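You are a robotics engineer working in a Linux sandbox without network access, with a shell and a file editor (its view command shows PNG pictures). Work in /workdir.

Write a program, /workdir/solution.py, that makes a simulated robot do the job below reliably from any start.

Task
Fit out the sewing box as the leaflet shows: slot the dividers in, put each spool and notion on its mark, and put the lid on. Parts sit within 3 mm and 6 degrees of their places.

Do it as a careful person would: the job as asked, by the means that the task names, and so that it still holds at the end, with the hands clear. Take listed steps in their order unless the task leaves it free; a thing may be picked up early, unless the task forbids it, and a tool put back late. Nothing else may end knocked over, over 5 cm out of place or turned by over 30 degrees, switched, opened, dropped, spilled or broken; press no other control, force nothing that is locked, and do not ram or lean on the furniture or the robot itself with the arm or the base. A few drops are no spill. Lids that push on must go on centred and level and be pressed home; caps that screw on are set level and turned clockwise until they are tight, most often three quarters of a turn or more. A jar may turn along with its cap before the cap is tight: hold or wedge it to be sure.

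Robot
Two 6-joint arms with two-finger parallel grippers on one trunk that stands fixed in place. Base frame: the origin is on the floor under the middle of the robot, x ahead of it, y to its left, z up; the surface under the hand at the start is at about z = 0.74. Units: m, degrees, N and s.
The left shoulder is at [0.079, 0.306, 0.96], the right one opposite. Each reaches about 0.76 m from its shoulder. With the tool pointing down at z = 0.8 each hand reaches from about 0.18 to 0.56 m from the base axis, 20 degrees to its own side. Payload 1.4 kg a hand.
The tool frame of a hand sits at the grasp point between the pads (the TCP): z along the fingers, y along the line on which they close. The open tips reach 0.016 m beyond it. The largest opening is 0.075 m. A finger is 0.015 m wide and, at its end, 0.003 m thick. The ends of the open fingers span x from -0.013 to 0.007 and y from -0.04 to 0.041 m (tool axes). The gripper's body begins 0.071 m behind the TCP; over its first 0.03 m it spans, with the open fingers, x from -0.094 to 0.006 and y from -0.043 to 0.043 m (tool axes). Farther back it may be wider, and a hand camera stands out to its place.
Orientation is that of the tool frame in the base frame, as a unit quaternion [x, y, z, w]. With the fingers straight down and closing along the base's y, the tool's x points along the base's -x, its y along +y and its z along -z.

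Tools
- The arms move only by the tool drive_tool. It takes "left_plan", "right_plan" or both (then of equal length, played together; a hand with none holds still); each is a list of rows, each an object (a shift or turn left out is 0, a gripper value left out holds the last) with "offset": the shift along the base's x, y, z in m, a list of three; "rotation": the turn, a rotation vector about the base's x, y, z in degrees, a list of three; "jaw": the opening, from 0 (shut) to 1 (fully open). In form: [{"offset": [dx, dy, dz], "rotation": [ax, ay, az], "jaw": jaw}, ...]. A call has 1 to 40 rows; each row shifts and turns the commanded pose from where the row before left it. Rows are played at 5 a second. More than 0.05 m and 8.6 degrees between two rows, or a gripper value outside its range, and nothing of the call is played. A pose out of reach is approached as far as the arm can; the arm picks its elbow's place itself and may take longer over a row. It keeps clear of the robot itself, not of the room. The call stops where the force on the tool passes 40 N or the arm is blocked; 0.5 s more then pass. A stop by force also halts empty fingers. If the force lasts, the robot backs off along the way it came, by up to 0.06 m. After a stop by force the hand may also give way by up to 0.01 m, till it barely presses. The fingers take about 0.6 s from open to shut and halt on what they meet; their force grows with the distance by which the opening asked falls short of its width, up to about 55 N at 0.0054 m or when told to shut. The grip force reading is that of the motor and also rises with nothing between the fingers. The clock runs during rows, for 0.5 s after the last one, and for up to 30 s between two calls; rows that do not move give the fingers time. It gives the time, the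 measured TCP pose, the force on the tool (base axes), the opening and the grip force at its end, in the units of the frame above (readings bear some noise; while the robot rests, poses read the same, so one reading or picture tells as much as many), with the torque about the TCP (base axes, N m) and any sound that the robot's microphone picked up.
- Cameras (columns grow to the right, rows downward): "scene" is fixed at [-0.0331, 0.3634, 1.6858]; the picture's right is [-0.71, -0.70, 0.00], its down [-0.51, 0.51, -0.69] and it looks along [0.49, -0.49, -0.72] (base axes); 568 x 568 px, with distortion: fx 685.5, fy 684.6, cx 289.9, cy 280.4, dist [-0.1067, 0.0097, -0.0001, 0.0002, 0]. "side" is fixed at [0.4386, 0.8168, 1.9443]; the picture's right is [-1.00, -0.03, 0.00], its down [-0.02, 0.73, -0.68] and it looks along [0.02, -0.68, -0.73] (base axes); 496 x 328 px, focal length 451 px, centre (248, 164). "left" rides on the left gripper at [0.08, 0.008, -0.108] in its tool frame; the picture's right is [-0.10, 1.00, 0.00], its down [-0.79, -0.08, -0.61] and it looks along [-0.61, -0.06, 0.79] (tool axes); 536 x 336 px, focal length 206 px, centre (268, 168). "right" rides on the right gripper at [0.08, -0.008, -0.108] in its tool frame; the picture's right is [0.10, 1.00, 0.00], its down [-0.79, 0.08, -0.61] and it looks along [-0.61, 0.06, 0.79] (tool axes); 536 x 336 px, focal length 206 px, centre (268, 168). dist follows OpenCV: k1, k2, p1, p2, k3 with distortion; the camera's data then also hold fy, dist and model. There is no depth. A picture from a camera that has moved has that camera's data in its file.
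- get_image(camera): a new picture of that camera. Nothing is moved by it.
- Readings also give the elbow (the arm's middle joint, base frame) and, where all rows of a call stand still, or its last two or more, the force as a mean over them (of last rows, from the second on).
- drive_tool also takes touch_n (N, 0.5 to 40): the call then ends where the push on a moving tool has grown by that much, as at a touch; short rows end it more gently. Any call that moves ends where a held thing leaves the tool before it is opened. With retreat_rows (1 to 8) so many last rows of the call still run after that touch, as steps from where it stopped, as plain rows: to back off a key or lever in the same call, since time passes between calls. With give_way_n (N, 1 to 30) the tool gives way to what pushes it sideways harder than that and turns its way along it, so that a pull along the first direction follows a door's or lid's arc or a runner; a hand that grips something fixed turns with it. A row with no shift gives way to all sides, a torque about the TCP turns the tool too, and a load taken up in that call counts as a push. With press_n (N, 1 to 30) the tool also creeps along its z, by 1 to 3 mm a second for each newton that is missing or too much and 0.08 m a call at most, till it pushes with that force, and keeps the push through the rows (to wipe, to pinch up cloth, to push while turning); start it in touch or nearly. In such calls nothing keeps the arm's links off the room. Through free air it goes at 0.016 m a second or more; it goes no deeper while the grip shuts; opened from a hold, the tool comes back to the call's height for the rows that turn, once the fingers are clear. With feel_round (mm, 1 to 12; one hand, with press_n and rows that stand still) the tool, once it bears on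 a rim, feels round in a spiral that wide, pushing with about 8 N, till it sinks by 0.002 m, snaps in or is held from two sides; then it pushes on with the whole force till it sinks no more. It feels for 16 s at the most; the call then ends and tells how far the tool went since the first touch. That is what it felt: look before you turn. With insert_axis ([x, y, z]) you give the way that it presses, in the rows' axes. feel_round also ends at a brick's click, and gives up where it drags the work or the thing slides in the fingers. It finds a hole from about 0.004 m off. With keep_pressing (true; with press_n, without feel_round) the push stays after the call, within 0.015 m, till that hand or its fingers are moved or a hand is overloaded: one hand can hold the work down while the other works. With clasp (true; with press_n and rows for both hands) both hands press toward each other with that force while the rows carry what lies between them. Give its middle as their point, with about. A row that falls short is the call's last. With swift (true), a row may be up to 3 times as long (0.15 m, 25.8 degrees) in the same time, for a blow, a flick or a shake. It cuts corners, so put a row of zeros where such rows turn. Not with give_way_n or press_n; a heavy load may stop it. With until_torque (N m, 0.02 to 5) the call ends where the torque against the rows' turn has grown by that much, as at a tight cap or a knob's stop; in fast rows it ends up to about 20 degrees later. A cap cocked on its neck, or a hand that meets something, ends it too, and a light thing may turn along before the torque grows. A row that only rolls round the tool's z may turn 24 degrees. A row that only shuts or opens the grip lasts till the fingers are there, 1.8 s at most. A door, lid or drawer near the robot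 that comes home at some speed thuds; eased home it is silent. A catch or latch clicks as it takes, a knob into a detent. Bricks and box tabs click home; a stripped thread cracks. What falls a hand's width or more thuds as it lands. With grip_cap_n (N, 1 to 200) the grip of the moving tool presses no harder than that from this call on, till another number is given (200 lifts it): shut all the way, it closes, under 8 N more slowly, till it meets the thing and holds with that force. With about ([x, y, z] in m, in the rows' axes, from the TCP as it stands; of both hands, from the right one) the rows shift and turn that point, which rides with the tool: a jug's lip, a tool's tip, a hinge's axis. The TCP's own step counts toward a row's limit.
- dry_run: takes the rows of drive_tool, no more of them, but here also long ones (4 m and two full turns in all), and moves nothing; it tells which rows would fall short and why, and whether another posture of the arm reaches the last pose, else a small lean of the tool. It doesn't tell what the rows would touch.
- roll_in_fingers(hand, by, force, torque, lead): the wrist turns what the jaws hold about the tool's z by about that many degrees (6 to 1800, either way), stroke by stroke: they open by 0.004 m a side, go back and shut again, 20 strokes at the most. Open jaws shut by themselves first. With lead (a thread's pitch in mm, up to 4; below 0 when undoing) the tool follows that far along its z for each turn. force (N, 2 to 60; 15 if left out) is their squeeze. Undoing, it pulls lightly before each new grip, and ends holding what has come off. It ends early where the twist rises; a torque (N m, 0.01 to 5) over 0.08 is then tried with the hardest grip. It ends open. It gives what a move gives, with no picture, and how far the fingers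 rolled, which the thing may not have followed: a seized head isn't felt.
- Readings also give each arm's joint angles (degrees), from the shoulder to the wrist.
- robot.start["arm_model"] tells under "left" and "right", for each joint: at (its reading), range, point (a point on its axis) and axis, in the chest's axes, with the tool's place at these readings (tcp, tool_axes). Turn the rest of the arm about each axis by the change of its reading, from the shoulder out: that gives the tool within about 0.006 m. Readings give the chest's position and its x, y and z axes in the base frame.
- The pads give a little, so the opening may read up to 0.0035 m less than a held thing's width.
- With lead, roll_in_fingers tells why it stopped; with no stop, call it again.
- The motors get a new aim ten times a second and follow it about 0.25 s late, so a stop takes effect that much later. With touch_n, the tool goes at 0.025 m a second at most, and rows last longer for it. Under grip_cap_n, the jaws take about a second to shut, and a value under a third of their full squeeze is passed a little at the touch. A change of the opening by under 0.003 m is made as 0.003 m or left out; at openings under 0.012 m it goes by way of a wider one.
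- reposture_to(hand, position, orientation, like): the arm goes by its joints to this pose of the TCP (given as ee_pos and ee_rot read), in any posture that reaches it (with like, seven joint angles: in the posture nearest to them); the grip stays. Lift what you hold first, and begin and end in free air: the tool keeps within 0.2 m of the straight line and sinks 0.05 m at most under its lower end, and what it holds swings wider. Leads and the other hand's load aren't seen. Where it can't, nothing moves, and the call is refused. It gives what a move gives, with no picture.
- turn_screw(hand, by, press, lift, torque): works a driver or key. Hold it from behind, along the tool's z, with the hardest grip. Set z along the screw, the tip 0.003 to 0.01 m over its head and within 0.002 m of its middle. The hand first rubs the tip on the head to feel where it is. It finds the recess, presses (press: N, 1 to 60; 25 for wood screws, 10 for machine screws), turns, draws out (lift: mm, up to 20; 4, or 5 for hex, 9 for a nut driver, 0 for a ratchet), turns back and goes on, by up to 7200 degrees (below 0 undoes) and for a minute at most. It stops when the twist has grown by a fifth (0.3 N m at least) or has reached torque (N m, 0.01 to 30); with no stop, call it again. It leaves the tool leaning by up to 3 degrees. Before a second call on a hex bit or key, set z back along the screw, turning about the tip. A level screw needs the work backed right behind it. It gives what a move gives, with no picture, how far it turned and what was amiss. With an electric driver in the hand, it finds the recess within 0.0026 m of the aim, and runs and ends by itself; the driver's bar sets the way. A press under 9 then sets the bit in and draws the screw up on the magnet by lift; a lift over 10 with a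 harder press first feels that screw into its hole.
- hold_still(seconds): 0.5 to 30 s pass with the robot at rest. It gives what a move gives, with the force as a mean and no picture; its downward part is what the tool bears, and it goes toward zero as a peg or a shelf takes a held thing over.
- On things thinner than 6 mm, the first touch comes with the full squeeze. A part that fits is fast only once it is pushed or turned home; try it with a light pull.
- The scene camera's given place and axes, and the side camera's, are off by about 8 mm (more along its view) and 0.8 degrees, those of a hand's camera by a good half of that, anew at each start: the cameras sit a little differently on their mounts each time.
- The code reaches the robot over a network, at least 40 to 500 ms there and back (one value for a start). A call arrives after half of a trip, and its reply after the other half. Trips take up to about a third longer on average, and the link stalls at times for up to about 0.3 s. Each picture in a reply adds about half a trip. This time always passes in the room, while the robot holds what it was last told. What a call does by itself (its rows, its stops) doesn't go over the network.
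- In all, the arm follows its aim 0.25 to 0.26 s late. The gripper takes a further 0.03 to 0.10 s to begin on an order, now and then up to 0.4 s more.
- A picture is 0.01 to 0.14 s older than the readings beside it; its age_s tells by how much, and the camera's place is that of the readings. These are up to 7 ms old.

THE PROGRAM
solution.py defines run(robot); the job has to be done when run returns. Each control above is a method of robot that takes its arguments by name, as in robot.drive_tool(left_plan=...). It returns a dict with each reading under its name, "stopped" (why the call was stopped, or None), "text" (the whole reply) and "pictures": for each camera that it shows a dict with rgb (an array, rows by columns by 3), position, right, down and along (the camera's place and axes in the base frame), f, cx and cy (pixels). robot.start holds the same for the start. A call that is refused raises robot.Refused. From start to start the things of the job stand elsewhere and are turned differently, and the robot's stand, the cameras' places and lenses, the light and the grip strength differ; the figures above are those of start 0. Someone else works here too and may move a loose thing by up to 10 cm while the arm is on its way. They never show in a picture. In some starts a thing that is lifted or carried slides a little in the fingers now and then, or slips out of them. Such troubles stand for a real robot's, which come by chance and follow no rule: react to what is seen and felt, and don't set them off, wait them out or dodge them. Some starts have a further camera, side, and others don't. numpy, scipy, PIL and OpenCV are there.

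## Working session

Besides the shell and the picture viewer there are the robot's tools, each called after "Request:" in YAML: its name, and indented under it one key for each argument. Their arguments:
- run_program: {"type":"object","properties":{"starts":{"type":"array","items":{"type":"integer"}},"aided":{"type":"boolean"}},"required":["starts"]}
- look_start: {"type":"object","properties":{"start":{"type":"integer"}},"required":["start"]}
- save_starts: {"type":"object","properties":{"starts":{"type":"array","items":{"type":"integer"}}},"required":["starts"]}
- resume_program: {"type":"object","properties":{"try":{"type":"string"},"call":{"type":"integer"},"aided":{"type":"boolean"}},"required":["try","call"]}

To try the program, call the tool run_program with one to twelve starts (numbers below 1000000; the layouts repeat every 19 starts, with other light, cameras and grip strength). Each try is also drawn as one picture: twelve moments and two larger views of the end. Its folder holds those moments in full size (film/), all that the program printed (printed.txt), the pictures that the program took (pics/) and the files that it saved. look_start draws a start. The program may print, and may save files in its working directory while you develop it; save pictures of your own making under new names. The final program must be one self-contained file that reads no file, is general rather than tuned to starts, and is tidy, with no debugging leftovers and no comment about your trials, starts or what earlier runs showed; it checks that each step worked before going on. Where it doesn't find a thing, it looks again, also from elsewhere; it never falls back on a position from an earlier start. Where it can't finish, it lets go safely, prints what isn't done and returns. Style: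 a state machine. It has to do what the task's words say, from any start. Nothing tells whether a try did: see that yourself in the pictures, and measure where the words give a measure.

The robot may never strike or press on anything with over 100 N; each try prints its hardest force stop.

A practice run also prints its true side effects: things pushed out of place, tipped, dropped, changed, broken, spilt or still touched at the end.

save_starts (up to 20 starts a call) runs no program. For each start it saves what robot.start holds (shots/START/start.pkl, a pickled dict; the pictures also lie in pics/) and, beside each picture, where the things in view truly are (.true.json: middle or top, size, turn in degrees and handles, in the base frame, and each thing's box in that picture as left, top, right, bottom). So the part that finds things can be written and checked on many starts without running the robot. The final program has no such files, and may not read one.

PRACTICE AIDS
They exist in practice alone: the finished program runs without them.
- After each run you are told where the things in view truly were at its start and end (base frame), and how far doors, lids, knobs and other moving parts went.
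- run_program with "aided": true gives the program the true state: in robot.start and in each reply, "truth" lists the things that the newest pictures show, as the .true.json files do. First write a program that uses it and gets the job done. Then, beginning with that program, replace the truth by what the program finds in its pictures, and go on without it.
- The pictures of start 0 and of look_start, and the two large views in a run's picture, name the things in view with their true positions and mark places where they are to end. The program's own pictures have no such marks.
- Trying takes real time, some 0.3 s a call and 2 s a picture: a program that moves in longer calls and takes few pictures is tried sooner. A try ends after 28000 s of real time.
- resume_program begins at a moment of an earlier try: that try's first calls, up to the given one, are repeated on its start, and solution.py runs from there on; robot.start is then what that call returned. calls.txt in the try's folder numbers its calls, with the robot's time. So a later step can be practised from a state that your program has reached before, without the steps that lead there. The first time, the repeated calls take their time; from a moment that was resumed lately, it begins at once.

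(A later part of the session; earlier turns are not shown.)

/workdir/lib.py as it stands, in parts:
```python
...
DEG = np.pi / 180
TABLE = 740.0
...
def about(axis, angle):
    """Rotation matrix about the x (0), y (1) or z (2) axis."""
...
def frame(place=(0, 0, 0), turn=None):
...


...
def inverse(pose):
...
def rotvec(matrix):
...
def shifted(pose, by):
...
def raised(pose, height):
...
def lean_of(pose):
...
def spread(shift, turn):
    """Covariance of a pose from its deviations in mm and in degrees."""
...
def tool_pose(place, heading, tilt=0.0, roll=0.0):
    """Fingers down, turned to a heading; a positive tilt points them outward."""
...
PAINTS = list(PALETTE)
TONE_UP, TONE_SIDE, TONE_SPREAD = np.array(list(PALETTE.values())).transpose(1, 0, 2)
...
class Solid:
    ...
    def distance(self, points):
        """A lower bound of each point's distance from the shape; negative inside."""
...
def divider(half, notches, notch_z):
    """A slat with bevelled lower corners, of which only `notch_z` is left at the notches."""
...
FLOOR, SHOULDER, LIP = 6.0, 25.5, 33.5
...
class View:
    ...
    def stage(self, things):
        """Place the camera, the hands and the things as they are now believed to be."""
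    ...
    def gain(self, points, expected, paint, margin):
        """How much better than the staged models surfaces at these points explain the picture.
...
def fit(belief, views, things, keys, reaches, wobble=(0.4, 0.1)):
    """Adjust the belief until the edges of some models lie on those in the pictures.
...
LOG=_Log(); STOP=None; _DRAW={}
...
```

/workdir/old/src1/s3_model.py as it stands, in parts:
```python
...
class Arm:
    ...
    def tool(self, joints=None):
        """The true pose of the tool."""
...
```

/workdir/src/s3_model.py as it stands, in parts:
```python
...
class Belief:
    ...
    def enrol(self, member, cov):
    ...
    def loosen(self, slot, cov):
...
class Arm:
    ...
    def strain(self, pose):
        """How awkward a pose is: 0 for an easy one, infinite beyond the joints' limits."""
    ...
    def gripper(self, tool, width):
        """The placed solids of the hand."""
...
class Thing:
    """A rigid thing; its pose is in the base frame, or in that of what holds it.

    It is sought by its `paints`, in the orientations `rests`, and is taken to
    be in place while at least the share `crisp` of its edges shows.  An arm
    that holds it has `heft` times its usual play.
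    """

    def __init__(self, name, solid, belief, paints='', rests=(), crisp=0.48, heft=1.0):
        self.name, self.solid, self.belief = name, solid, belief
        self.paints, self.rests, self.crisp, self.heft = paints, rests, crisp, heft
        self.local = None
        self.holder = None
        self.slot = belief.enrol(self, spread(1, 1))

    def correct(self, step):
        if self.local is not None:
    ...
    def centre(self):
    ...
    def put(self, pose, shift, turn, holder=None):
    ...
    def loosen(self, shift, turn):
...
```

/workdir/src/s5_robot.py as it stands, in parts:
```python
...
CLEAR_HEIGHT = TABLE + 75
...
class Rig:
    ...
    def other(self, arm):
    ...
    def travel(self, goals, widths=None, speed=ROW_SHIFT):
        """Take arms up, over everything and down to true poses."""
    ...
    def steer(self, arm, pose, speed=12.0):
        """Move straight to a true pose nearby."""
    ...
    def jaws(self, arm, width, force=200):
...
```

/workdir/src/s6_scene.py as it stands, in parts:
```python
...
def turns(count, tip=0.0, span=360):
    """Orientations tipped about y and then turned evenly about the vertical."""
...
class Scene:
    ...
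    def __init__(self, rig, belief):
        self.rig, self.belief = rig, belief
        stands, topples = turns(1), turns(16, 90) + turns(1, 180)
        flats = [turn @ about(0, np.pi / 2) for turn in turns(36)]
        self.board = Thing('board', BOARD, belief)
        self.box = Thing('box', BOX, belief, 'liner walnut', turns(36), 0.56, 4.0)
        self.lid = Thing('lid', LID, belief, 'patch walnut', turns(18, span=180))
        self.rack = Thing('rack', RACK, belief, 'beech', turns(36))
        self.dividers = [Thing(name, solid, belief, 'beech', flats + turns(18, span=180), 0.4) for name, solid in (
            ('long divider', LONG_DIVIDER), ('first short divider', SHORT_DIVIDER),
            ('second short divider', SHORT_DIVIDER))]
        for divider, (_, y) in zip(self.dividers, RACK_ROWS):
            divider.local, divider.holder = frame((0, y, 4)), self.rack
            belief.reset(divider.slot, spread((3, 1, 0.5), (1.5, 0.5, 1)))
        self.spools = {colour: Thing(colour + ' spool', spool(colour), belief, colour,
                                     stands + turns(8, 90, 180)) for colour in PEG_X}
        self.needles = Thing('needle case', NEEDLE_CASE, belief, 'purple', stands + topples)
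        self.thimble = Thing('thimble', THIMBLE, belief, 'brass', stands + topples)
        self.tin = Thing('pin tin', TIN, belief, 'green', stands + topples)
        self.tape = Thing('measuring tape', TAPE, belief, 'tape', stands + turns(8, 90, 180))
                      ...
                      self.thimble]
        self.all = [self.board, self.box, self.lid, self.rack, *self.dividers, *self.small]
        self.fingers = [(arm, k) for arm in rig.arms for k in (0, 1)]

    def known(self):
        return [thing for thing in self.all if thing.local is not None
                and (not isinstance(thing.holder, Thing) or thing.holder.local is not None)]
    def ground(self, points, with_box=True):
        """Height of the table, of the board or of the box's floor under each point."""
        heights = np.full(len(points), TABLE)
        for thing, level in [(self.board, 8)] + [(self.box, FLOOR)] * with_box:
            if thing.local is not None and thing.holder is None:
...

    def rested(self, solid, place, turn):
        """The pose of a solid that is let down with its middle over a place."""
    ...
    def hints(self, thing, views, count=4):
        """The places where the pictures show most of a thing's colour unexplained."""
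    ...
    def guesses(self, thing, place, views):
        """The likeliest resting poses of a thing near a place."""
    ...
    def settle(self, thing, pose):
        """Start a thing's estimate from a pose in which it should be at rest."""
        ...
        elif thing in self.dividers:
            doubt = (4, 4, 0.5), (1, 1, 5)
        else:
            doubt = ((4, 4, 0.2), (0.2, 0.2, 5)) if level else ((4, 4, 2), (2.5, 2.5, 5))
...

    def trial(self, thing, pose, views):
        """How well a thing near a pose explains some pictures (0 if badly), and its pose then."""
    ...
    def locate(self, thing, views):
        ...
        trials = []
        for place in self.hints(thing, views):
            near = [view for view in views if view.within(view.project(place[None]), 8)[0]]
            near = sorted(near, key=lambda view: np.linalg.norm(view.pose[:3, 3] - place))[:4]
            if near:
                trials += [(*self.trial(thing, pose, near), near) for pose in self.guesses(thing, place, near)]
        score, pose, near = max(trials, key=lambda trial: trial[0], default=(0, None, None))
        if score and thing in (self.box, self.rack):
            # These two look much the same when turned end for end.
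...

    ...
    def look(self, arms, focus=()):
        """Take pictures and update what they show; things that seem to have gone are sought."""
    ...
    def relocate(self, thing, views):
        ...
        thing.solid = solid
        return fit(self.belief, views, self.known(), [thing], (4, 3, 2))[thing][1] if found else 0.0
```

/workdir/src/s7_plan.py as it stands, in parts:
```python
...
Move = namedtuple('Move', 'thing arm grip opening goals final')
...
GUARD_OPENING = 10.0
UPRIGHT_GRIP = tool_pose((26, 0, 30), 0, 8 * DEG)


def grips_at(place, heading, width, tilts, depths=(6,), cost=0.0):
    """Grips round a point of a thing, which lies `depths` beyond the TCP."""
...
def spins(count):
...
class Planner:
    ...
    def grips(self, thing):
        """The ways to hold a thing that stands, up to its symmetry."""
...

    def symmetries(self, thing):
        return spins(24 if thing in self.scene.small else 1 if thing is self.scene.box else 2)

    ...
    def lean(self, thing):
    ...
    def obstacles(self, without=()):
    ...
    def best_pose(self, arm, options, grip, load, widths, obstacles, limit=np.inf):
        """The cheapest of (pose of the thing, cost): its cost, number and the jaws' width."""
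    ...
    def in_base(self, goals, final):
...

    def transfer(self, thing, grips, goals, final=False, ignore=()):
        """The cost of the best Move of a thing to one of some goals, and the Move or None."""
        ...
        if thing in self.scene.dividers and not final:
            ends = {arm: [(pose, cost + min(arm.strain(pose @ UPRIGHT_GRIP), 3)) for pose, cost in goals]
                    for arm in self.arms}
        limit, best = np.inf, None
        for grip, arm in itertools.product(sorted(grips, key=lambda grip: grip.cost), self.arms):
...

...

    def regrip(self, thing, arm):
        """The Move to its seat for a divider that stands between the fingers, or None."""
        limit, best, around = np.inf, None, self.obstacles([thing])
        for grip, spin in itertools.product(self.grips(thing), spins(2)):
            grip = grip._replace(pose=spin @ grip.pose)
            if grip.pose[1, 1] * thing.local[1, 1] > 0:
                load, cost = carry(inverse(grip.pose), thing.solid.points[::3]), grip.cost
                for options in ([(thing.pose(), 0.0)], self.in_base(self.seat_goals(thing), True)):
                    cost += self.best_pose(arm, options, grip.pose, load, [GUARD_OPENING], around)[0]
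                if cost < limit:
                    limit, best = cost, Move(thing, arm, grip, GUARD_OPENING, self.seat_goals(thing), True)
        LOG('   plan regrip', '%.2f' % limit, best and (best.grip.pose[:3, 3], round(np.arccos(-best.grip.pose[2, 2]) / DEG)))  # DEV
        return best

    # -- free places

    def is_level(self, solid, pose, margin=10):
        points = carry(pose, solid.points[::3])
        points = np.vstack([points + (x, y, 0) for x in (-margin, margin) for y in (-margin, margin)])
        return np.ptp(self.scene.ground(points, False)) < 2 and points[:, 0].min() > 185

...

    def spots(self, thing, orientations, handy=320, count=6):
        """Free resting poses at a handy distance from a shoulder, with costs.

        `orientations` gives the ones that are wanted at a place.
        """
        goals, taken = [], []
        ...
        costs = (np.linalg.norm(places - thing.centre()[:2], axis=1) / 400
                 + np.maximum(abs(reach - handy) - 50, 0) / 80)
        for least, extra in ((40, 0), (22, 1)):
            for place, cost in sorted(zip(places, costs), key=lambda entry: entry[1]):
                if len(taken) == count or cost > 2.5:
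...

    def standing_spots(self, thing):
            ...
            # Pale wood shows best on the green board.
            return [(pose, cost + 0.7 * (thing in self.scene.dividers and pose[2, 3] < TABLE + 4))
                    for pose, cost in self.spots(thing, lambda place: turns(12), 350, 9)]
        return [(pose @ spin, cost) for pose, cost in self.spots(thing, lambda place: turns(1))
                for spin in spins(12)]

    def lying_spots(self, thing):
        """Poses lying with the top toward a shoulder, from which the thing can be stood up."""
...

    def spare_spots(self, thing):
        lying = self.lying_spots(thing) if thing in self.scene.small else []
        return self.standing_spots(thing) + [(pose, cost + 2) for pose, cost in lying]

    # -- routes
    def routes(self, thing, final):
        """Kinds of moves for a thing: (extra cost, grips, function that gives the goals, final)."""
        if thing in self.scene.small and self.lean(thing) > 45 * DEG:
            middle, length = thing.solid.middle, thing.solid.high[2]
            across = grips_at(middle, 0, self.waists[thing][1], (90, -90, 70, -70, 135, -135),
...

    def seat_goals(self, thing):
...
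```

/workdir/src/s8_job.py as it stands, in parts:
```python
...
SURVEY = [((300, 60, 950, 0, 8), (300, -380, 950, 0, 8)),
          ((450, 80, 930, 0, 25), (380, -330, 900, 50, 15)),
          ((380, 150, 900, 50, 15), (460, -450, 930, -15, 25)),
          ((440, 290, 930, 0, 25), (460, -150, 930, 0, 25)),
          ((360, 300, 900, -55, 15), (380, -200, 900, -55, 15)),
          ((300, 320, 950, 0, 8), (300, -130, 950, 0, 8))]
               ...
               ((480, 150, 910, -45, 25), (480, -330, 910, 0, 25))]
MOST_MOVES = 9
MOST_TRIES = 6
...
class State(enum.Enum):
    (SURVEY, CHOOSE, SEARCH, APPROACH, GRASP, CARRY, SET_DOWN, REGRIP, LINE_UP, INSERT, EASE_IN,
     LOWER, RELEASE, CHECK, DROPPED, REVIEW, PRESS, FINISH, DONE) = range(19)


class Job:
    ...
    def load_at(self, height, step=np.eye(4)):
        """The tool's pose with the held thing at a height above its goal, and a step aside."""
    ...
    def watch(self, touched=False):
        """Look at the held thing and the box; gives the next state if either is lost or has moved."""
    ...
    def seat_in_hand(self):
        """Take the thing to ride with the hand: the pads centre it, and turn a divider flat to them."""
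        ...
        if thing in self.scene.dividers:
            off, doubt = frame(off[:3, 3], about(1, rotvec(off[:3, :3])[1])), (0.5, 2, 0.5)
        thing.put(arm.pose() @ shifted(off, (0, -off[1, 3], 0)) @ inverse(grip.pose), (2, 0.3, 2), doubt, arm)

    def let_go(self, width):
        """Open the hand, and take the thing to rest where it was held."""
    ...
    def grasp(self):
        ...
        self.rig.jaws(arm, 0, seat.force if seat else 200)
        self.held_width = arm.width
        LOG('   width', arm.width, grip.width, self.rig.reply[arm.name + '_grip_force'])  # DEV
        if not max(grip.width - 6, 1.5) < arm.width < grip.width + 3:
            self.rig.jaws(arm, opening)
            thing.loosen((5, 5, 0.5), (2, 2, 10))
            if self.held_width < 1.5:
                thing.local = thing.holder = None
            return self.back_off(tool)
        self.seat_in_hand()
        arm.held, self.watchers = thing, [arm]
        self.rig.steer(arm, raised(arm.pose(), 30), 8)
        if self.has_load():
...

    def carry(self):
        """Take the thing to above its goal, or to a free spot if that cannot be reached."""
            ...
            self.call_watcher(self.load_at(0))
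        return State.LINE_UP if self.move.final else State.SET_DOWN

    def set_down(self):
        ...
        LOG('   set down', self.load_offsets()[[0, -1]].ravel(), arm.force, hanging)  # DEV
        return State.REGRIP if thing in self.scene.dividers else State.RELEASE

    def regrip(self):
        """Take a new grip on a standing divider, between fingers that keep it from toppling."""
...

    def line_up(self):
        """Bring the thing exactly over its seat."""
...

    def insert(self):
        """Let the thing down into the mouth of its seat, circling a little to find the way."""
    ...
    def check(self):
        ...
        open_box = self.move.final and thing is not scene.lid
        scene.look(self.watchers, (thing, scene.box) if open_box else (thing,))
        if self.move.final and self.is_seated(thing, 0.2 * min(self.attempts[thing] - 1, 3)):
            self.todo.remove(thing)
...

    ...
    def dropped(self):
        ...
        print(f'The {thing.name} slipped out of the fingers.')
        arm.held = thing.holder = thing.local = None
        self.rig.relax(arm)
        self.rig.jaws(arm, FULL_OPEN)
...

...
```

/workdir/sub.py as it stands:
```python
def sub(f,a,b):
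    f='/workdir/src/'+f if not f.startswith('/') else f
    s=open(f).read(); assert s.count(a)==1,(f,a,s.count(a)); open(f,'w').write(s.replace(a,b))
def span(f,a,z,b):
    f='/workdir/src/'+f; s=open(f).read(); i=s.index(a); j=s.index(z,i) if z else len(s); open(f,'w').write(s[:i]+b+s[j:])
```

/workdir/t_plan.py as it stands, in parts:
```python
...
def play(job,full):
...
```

```bash
cd /workdir; cat > /tmp/e5.py <<'E'
import sys; sys.path.insert(0,'/workdir')
from sub import sub, span
# ---- scene
sub('s3_model.py','''        self.holder = None
        self.slot = belief.enrol(self, spread(1, 1))
''','''        self.holder = None
        self.clues = []
        self.slot = belief.enrol(self, spread(1, 1))
''')
sub('s3_model.py','''    It is sought by its `paints`, in the orientations `rests`, and is taken to
    be in place while at least the share `crisp` of its edges shows.  An arm
    that holds it has `heft` times its usual play.
''','''    It is sought by its `paints` and near the poses `clues`, in the orientations
    `rests`, and is taken to be in place while at least the share `crisp` of its
    edges shows.  An arm that holds it has `heft` times its usual play.
''')
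sub('s6_scene.py','''        self.fingers = [(arm, k) for arm in rig.arms for k in (0, 1)]
''','''        self.fingers = [(arm, k) for arm in rig.arms for k in (0, 1)]
        # Fallen dividers whose top edge has not yet been told from their bottom edge.
        self.unsure = set()
''')
sub('s6_scene.py','''"""Height of the table, of the board or of the box's floor under each point."""''','''"""Height of the table, the board, the rack or the box's floor under each point."""''')
sub('s6_scene.py',"[(self.board, 8)] + [(self.box, FLOOR)] * with_box","[(self.board, 8), (self.rack, 13)] + [(self.box, FLOOR)] * with_box")
sub('s6_scene.py',"            doubt = (4, 4, 0.5), (1, 1, 5)\n","            doubt = ((4, 4, 0.5), (1, 1, 5)) if level else ((4, 4, 1.5), (4, 4, 5))\n")
sub('s6_scene.py','''        for place in self.hints(thing, views):
''','''        clues = [(carry(pose, thing.solid.middle), [pose]) for pose in thing.clues]
        for place, poses in clues + [(place, []) for place in self.hints(thing, views)]:
''')
sub('s6_scene.py','''                trials += [(*self.trial(thing, pose, near), near) for pose in self.guesses(thing, place, near)]
''','''                trials += [(*self.trial(thing, pose, near), near)
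                           for pose in poses + self.guesses(thing, place, near)]
''')
sub('s6_scene.py','''        return fit(self.belief, views, self.known(), [thing], (4, 3, 2))[thing][1] if found else 0.0
''','''        if not found:
            return 0.0
        share = fit(self.belief, views, self.known(), [thing], (4, 3, 2))[thing][1]
        if thing in self.dividers and lean_of(thing.local) > 45 * DEG:
            self.unsure.add(thing)
            self.read_notches(thing, views)
        return share

    def read_notches(self, divider, views):
        """Tell a lying divider's top edge from its bottom edge by where its notches are open."""
        inner = divider.solid.high[0] - 10
        points = np.mgrid[-inner:inner, 0:1, 3:26:3].reshape(3, -1).T
        points = points[divider.solid.distance(points) > 1.7]
        beech = PAINTS.index('beech')
        over = frame((0, 0, divider.solid.high[2]), about(0, np.pi))
        wood = np.zeros(2)
        for view in views:
            view.stage([thing for thing in self.known() if thing is not divider])
            gains = [view.gain(carry(pose, points), TONE_UP[beech], beech, 3)
                     for pose in (divider.local, divider.local @ over)]
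            if all(seen.all() for _, seen in gains):
                wood += [gain.mean() for gain, _ in gains]
        LOG('     notches', divider.name, wood)  # DEV
        if wood[0] > wood[1] + 1:
            self.settle(divider, divider.local @ over)
        if np.ptp(wood) > 3:
            self.unsure.discard(divider)
''')
# ---- planner
sub('s7_plan.py','''UPRIGHT_GRIP = tool_pose((26, 0, 30), 0, 8 * DEG)
''','''UPRIGHT_GRIP = tool_pose((26, 0, 30), 0, 8 * DEG)
MEETING_PLACE = (460, 0, CLEAR_HEIGHT + 10)
''')
sub('s7_plan.py','''    def symmetries(self, thing):''','''    def edge_grips(self, thing, tilts=(8, 18, 28, 36, 44)):
        """Grips across a lying divider, toward its ends, with the fingertips down on the ground."""
        face = frame(thing.solid.middle, about(0, -np.pi / 2))
        return [grip._replace(pose=face @ grip.pose)
                for x in (-85, -65, -54, -42, 42, 54, 65, 85) if abs(x) < thing.solid.high[0] - 8
                for heading in (0, 180) for tilt in tilts
                for grip in grips_at((x, 0, 7 * np.sin(tilt * DEG) - 2.7), heading, 28, [tilt], [16],
                                     abs(x) / 100 - 1.2)]

    def symmetries(self, thing):''')
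sub('s7_plan.py','''            ends = {arm: [(pose, cost + min(arm.strain(pose @ UPRIGHT_GRIP), 3)) for pose, cost in goals]
                    for arm in self.arms}
''','''            ends = {arm: [(pose, cost + self.sequel(thing, arm, pose)) for pose, cost in goals]
                    for arm in self.arms}
''')
sub('s7_plan.py','''    def transfer(self, thing, grips, goals, final=False, ignore=()):''','''    def sequel(self, divider, arm, pose):
        """How awkward the next grip will be on a divider that an arm has brought to a pose."""
        if pose[2, 3] > CLEAR_HEIGHT:
            taker = self.scene.rig.other(arm)
            strains = [taker.strain(pose @ spin @ UPRIGHT_GRIP) for spin in spins(2)]
            return min(strains) if pose[1, 2] * taker.side > 0 else np.inf
        if lean_of(pose) < 45 * DEG:
            return min(arm.strain(pose @ UPRIGHT_GRIP), 3)
        # Whoever hands it over must have its top edge on the side of the other arm.
        tools = [pose @ spin @ grip.pose for spin in spins(2) for grip in self.edge_grips(divider, [18])[:2]]
        return min([giver.strain(tool) for tool in tools for giver in self.arms
                    if tool[2, 2] < 0 and tool[:3, 1] @ pose[:3, 2] * giver.side < 0] + [3])

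    def transfer(self, thing, grips, goals, final=False, ignore=()):''')
span('s7_plan.py','    def regrip(self, thing, arm):','    # -- free places','''    def regrip(self, thing, arm):
        """The Move to its seat for a divider that this or the other hand holds, or None."""
        giver, limit, best = thing.holder, np.inf, None
        around, opening = self.obstacles([thing]), GUARD_OPENING if giver is arm else 20
        hand = [] if giver is arm else giver.gripper(giver.pose(), giver.width + 10)
        for grip, spin in itertools.product(self.grips(thing), spins(2)):
            grip = grip._replace(pose=spin @ grip.pose)
            if giver is not arm or grip.pose[1, 1] * thing.local[1, 1] > 0:
                load = carry(inverse(grip.pose), thing.solid.points[::3])
                here = self.best_pose(arm, [(thing.pose(), 0.0)], grip.pose, load, [opening], around + hand)[0]
                there = self.best_pose(arm, self.in_base(self.seat_goals(thing), True), grip.pose, load,
                                       [GUARD_OPENING], around)[0]
                cost = grip.cost + here + (there if giver is arm else min(there, 6))
                if cost < limit:
                    limit, best = cost, Move(thing, arm, grip, opening, self.seat_goals(thing), True)
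        LOG('   plan regrip', '%.2f' % limit, best and (best.grip.pose[:3, 3], round(np.arccos(-best.grip.pose[2, 2]) / DEG)))  # DEV
        return best

''')
sub('s7_plan.py','''    def spots(self, thing, orientations, handy=320, count=6):
        """Free resting poses at a handy distance from a shoulder, with costs.

        `orientations` gives the ones that are wanted at a place.
        """''','''    def spots(self, thing, orientations, handy=320, count=6, off_board=0.0):
        """Free resting poses at a handy distance from a shoulder, with costs.

        `orientations` gives the ones that are wanted at a place.
        """''')
sub('s7_plan.py','''                 + np.maximum(abs(reach - handy) - 50, 0) / 80)
''','''                 + np.maximum(abs(reach - handy) - 50, 0) / 80
                 + off_board * (self.scene.ground(np.c_[places, 0 * reach], False) == TABLE))
''')
sub('s7_plan.py','''            return [(pose, cost + 0.7 * (thing in self.scene.dividers and pose[2, 3] < TABLE + 4))
                    for pose, cost in self.spots(thing, lambda place: turns(12), 350, 9)]
''','''            return self.spots(thing, lambda place: turns(12), 350, 9, 0.7 * (thing in self.scene.dividers))
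''')
sub('s7_plan.py','''    def spare_spots(self, thing):
        lying = self.lying_spots(thing) if thing in self.scene.small else []
        return self.standing_spots(thing) + [(pose, cost + 2) for pose, cost in lying]
''','''    def flat_spots(self, divider):
        poses = [turn @ about(0, np.pi / 2) @ spin for turn in turns(12) for spin in turns(2)]
        return self.spots(divider, lambda place: poses, 400, 4, 1.5)

    def meeting_poses(self, divider):
        """Poses in the air in which a divider's top edge leans toward one of the arms."""
        return [(frame(MEETING_PLACE, about(0, roll * DEG)) @ spin, 0.0)
                for roll in (-45, 45) for spin in spins(18)]

    def spare_spots(self, thing):
        lying = self.lying_spots(thing) if thing in self.scene.small else []
        lying += self.flat_spots(thing) if thing in self.scene.dividers else []
        return self.standing_spots(thing) + [(pose, cost + 2) for pose, cost in lying]
''')
sub('s7_plan.py','''        if thing in self.scene.small and self.lean(thing) > 45 * DEG:
''','''        if thing in self.scene.dividers and self.lean(thing) > 45 * DEG:
            return ([(0, self.edge_grips(thing), self.meeting_poses, False)] * (thing not in self.scene.unsure) * final
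                    + [(3, self.edge_grips(thing), self.flat_spots, False)])
        if thing in self.scene.small and self.lean(thing) > 45 * DEG:
''')
# ---- job
sub('s8_job.py','''    (SURVEY, CHOOSE, SEARCH, APPROACH, GRASP, CARRY, SET_DOWN, REGRIP, LINE_UP, INSERT, EASE_IN,
     LOWER, RELEASE, CHECK, DROPPED, REVIEW, PRESS, FINISH, DONE) = range(19)''','''    (SURVEY, CHOOSE, SEARCH, APPROACH, GRASP, CARRY, SET_DOWN, REGRIP, HAND_OVER, LINE_UP, INSERT,
     EASE_IN, LOWER, RELEASE, CHECK, DROPPED, REVIEW, PRESS, FINISH, DONE) = range(20)''')
sub('s8_job.py',"MOST_MOVES = 9","MOST_MOVES = 12")
sub('s8_job.py','''        thing.put(arm.pose() @ shifted(off, (0, -off[1, 3], 0)) @ inverse(grip.pose), (2, 0.3, 2), doubt, arm)
''','''        thing.put(arm.pose() @ shifted(off, (0, -off[1, 3], 0)) @ inverse(grip.pose), (2, 0.3, 2), doubt, arm)
        arm.held, self.held_width, self.watchers = thing, arm.width, [arm]
''')
sub('s8_job.py',"        arm.held, self.watchers = thing, [arm]\n","")
sub('s8_job.py','''        self.held_width = arm.width
        LOG('   width\'''','''        LOG('   width\'''')
sub('s8_job.py','''            self.rig.jaws(arm, opening)
            thing.loosen((5, 5, 0.5), (2, 2, 10))
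            if self.held_width < 1.5:
                thing.local = thing.holder = None
''','''            thing.loosen((5, 5, 0.5), (2, 2, 10))
            if arm.width < 1.5:
                thing.clues, thing.local, thing.holder = [self.origin], None, None
            self.rig.jaws(arm, opening)
''')
sub('s8_job.py',"            off, doubt = frame(off[:3, 3], about(1, rotvec(off[:3, :3])[1])), (0.5, 2, 0.5)\n","            off = frame(off[:3, 3], about(1, rotvec(off[:3, :3])[1]))\n            doubt = (0.5 if grip.width < 10 else 3, 2, 0.5)\n")
sub('s8_job.py','''        return State.LINE_UP if self.move.final else State.SET_DOWN
''','''        if self.move.final:
            return State.LINE_UP
        return State.HAND_OVER if self.goal[2, 3] > CLEAR_HEIGHT else State.SET_DOWN
''')
sub('s8_job.py','''        return State.REGRIP if thing in self.scene.dividers else State.RELEASE
''','''        standing = thing in self.scene.dividers and lean_of(self.goal) < 45 * DEG
        return State.REGRIP if standing else State.RELEASE
''')
sub('s8_job.py','''    def line_up(self):''','''    def hand_over(self):
        """Pass a divider that is held by its edges to the other hand, which takes it by its faces."""
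        thing, giver = self.move[:2]
        if trouble := self.watch():
            return trouble
        rig, taker = self.rig, self.rig.other(giver)
        move = self.planner.regrip(thing, taker)
        if move and rig.travel({taker: thing.pose() @ raised(move.grip.pose, 50)}, {taker: move.opening}):
            self.watchers = [giver, taker]
            for gap in (22, 0, 0):
                thing.loosen(0.3, (1.5, 0.2, 0.2))
                if trouble := self.watch():
                    return trouble
                rig.steer(taker, thing.pose() @ raised(move.grip.pose, gap), 6)
            rig.jaws(taker, 0)
            LOG('   taken', taker.width, (inverse(taker.pose()) @ thing.pose() @ move.grip.pose)[:3, 3], giver.force)  # DEV
            if 1.5 < taker.width < move.grip.width + 3:
                self.move, giver.held = move, None
                self.seat_in_hand()
                rig.jaws(giver, 50)
                rig.steer(giver, giver.pose() @ frame((0, 0, -50)))
                return State.CARRY
            rig.jaws(taker, move.opening)
            rig.steer(taker, thing.pose() @ raised(move.grip.pose, 50))
        self.planner.failures.append((giver, self.load_at(0)))
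        self.move = self.move._replace(goals=[])
        return State.CARRY

    def line_up(self):''')
sub('s8_job.py','''        scene.look(self.watchers, (thing, scene.box) if open_box else (thing,))
''','''        views = scene.look(self.watchers, (thing, scene.box) if open_box else (thing,))
        if thing in scene.unsure and thing.local is not None:
            scene.read_notches(thing, views)
            scene.unsure.discard(thing)
''')
sub('s8_job.py','''        arm.held = thing.holder = thing.local = None
''','''        thing.clues = [self.origin, self.scene.rested(thing.solid, thing.centre(), self.origin[:3, :3])]
        arm.held = thing.holder = thing.local = None
''')
E
python /tmp/e5.py; ./build.sh; cat t_plan.py
```

```text
from ds import *
import sys,pickle,os,json,glob
def truth(i):
    T={}
    for f in glob.glob(f'shots/{i}/pics/*.true.json'):
        for t in json.load(open(f))['things']: T[t['name'],tuple(t['centre'])]=t
    return list(T.values())
def scene_of(i,seed=0):
    class R: start=rp.start(i)
    job=Job(R); sc=job.scene; by={KEY[k]:None for k in KEY}; rng=np.random.default_rng(i+seed)
    if seed:
        for a in job.rig.arms: C=sc.belief.cov[a.slot,a.slot]; a.correct(rng.multivariate_normal(np.zeros(len(C)),C))
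    m=dict(box=sc.box,long=sc.dividers[0],thimble=sc.thimble,needles=sc.needles,cushion=sc.cushion,tape=sc.tape,tin=sc.tin,lid=sc.lid,board=sc.board,**sc.spools)
    T=truth(i); T.sort(key=lambda t:t['name']!='green project board')
    for t in T:
        k=KEY.get(t['name']); c=1000*np.array(t['centre'])
        if k=='board': sc.board.local=flat(c[0],c[1],TABLE)
        elif k=='long':
            sc.rack.local=flat(c[0],c[1]+42,748); sc.rack.solid=RACK
            for d,(_,y) in zip(sc.dividers,RACK_ROWS): d.holder=sc.rack; d.local=frame((0,y,4))
        elif k in m:
            R_=about(2,t['yaw']*DEG)@about(1,(t['tilt'] or 0)*DEG)
            if k in('box','lid'): m[k].local=flat(c[0],c[1],round(t['foot_top_z'][0]*1000),t['yaw']*DEG)
            else: m[k].local=frame(c,R_)@frame(-m[k].solid.middle)
    return job
ht=lambda T:'(%.0f,%.0f h%.0f t%.0f)'%(*T[:2,3],np.arctan2(-T[0,1],T[1,1])/DEG,np.arcsin(np.clip(-T[2,0],-1,1))/DEG)
def play(job,full):
    P=job.planner; sc=job.scene; t0=time.time(); out=[]; todo=list(P.seats); n=0
    while todo and n<45:
        if P.box_is_handy(): th=todo[0]
        else: th=sc.box
        if th.local is None: out.append('missing '+th.name); todo.pop(0); continue
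        S.LOG.rec=S._Rec; m=P.move_for(th); n+=1
        if m is None:
            out.append('NONE '+th.name)
            if th is sc.box: break
            todo.pop(0); continue
        x=m.thing; tool=x.pose()@m.grip.pose; x.holder=m.arm; x.local=inverse(m.grip.pose); g=P.goal_for(m); x.holder=None; x.local=sc.box.pose()@g if m.final else g; T=x.local@m.grip.pose
        if x in sc.dividers and not m.final:
            pose=x.local; x.holder=m.arm; x.local=inverse(m.grip.pose); m.arm.pose=lambda j=None,T=T,o=m.arm.pose: T if j is None else o(j); m2=P.regrip(x,m.arm); del m.arm.pose; x.holder=None; x.local=pose
            if m2: m=m2; x.holder=m.arm; x.local=inverse(m.grip.pose); g=P.goal_for(m); x.holder=None; x.local=sc.box.pose()@g
            else: out.append('NOREGRIP')
        costs=[[w for w in l.split() if '.' in w or w=='inf'][0] for l in S.LOG.lines]; S.LOG.lines.clear()
        if full or not m.final and (x is not sc.box or len(costs)>2) or min(map(float,costs))>2: out.append(f"{x.name[:9]} {m.arm.name[0]} {ht(tool)+ht(T) if full or x is sc.lid else ''}{'F' if m.final else ''}{','.join(c[:3] for c in costs)}")
        if m.final: todo.pop(0); x.put(x.local,1,1,sc.box)
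    return n,'%.0fs'%(time.time()-t0),('\n   ' if full else ' | ').join(out)
if __name__=='__main__':
    for i in sys.argv[1:]:
        if i!='-v': print(i,*play(scene_of(int(i),1),'-v' in sys.argv),flush=True)
```

```bash
cd /workdir && ls && wc -l src/*.py && cat build.sh && cat sub.py && cat t_plan.py
```

```text
ak.py
b_doubt.py
b_gain.py
b_hand.py
b_lid.py
b_load.py
b_match.py
b_rest.py
b_show.py
b_size.py
b_tilt.py
b_tilt2.py
b_view.py
b_view2.py
b_view3.py
bench.py
bench_make.py
brief.py
build.sh
bundle.py
calls.py
dev.py
dims.py
ds.py
ex_lib.py
f_all.py
f_body.py
f_dims.py
f_ff.py
f_fing.py
f_fric.py
f_fric2.py
f_fric3.py
f_fric4.py
f_fric5.py
f_intr.py
f_intr2.py
f_k1.py
f_k2.py
f_k3.py
f_k4.py
f_kin.py
f_pal.py
f_pal2.py
f_small.py
geo.py
lib.py
mont.py
old
pics
rerun.py
rp.py
runs
shots
show.py
solution.py
src
start0
sub.py
t1.py
t_cal.py
t_drift.py
t_find.py
t_floor.py
t_leaf.py
t_leaf2.py
t_leaf3.py
t_leaf4.py
t_plan.py
t_q.py
t_self.py
t_trunk.py
t_zoom.py
tools.py
v
vis0.py
x_box.py
x_dith.py
x_survey.py
   167 src/s0_geom.py
   126 src/s1_solid.py
    52 src/s1a_paint.py
    95 src/s2_shapes.py
   196 src/s3_model.py
   247 src/s4_vision.py
   145 src/s5_robot.py
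   293 src/s6_scene.py
   426 src/s7_plan.py
   567 src/s8_job.py
  2314 total
#!/bin/bash
# build.sh [extra python line]  -> lib.py and solution.py (with the dev wrapper)
cd /workdir
cat src/s0_geom.py src/s1a_paint.py src/s1_solid.py src/s[2-8]_*.py dev.py > lib.py
cp lib.py solution.py; [ -n "$1" ] && echo "$1" >> solution.py; true
def sub(f,a,b):
    f='/workdir/src/'+f if not f.startswith('/') else f
    s=open(f).read(); assert s.count(a)==1,(f,a,s.count(a)); open(f,'w').write(s.replace(a,b))
def span(f,a,z,b):
    f='/workdir/src/'+f; s=open(f).read(); i=s.index(a); j=s.index(z,i) if z else len(s); open(f,'w').write(s[:i]+b+s[j:])
from ds import *
import sys,pickle,os,json,glob
def truth(i):
    T={}
    for f in glob.glob(f'shots/{i}/pics/*.true.json'):
        for t in json.load(open(f))['things']: T[t['name'],tuple(t['centre'])]=t
    return list(T.values())
def scene_of(i,seed=0):
    class R: start=rp.start(i)
    job=Job(R); sc=job.scene; by={KEY[k]:None for k in KEY}; rng=np.random.default_rng(i+seed)
    if seed:
        for a in job.rig.arms: C=sc.belief.cov[a.slot,a.slot]; a.correct(rng.multivariate_normal(np.zeros(len(C)),C))
    m=dict(box=sc.box,long=sc.dividers[0],thimble=sc.thimble,needles=sc.needles,cushion=sc.cushion,tape=sc.tape,tin=sc.tin,lid=sc.lid,board=sc.board,**sc.spools)
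    T=truth(i); T.sort(key=lambda t:t['name']!='green project board')
    for t in T:
        k=KEY.get(t['name']); c=1000*np.array(t['centre'])
        if k=='board': sc.board.local=flat(c[0],c[1],TABLE)
        elif k=='long':
            sc.rack.local=flat(c[0],c[1]+42,748); sc.rack.solid=RACK
            for d,(_,y) in zip(sc.dividers,RACK_ROWS): d.holder=sc.rack; d.local=frame((0,y,4))
        elif k in m:
            R_=about(2,t['yaw']*DEG)@about(1,(t['tilt'] or 0)*DEG)
            if k in('box','lid'): m[k].local=flat(c[0],c[1],round(t['foot_top_z'][0]*1000),t['yaw']*DEG)
            else: m[k].local=frame(c,R_)@frame(-m[k].solid.middle)
    return job
ht=lambda T:'(%.0f,%.0f h%.0f t%.0f)'%(*T[:2,3],np.arctan2(-T[0,1],T[1,1])/DEG,np.arcsin(np.clip(-T[2,0],-1,1))/DEG)
def play(job,full):
    P=job.planner; sc=job.scene; t0=time.time(); out=[]; todo=list(P.seats); n=0
    while todo and n<45:
        if P.box_is_handy(): th=todo[0]
        else: th=sc.box
        if th.local is None: out.append('missing '+th.name); todo.pop(0); continue
        S.LOG.rec=S._Rec; m=P.move_for(th); n+=1
        if m is None:
            out.append('NONE '+th.name)
            if th is sc.box: break
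            todo.pop(0); continue
        x=m.thing; tool=x.pose()@m.grip.pose; x.holder=m.arm; x.local=inverse(m.grip.pose); g=P.goal_for(m); x.holder=None; x.local=sc.box.pose()@g if m.final else g; T=x.local@m.grip.pose
        if x in sc.dividers and not m.final:
            pose=x.local; x.holder=m.arm; x.local=inverse(m.grip.pose); m.arm.pose=lambda j=None,T=T,o=m.arm.pose: T if j is None else o(j); m2=P.regrip(x,m.arm); del m.arm.pose; x.holder=None; x.local=pose
            if m2: m=m2; x.holder=m.arm; x.local=inverse(m.grip.pose); g=P.goal_for(m); x.holder=None; x.local=sc.box.pose()@g
            else: out.append('NOREGRIP')
        costs=[[w for w in l.split() if '.' in w or w=='inf'][0] for l in S.LOG.lines]; S.LOG.lines.clear()
        if full or not m.final and (x is not sc.box or len(costs)>2) or min(map(float,costs))>2: out.append(f"{x.name[:9]} {m.arm.name[0]} {ht(tool)+ht(T) if full or x is sc.lid else ''}{'F' if m.final else ''}{','.join(c[:3] for c in costs)}")
        if m.final: todo.pop(0); x.put(x.local,1,1,sc.box)
    return n,'%.0fs'%(time.time()-t0),('\n   ' if full else ' | ').join(out)
if __name__=='__main__':
    for i in sys.argv[1:]:
        if i!='-v': print(i,*play(scene_of(int(i),1),'-v' in sys.argv),flush=True)
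```

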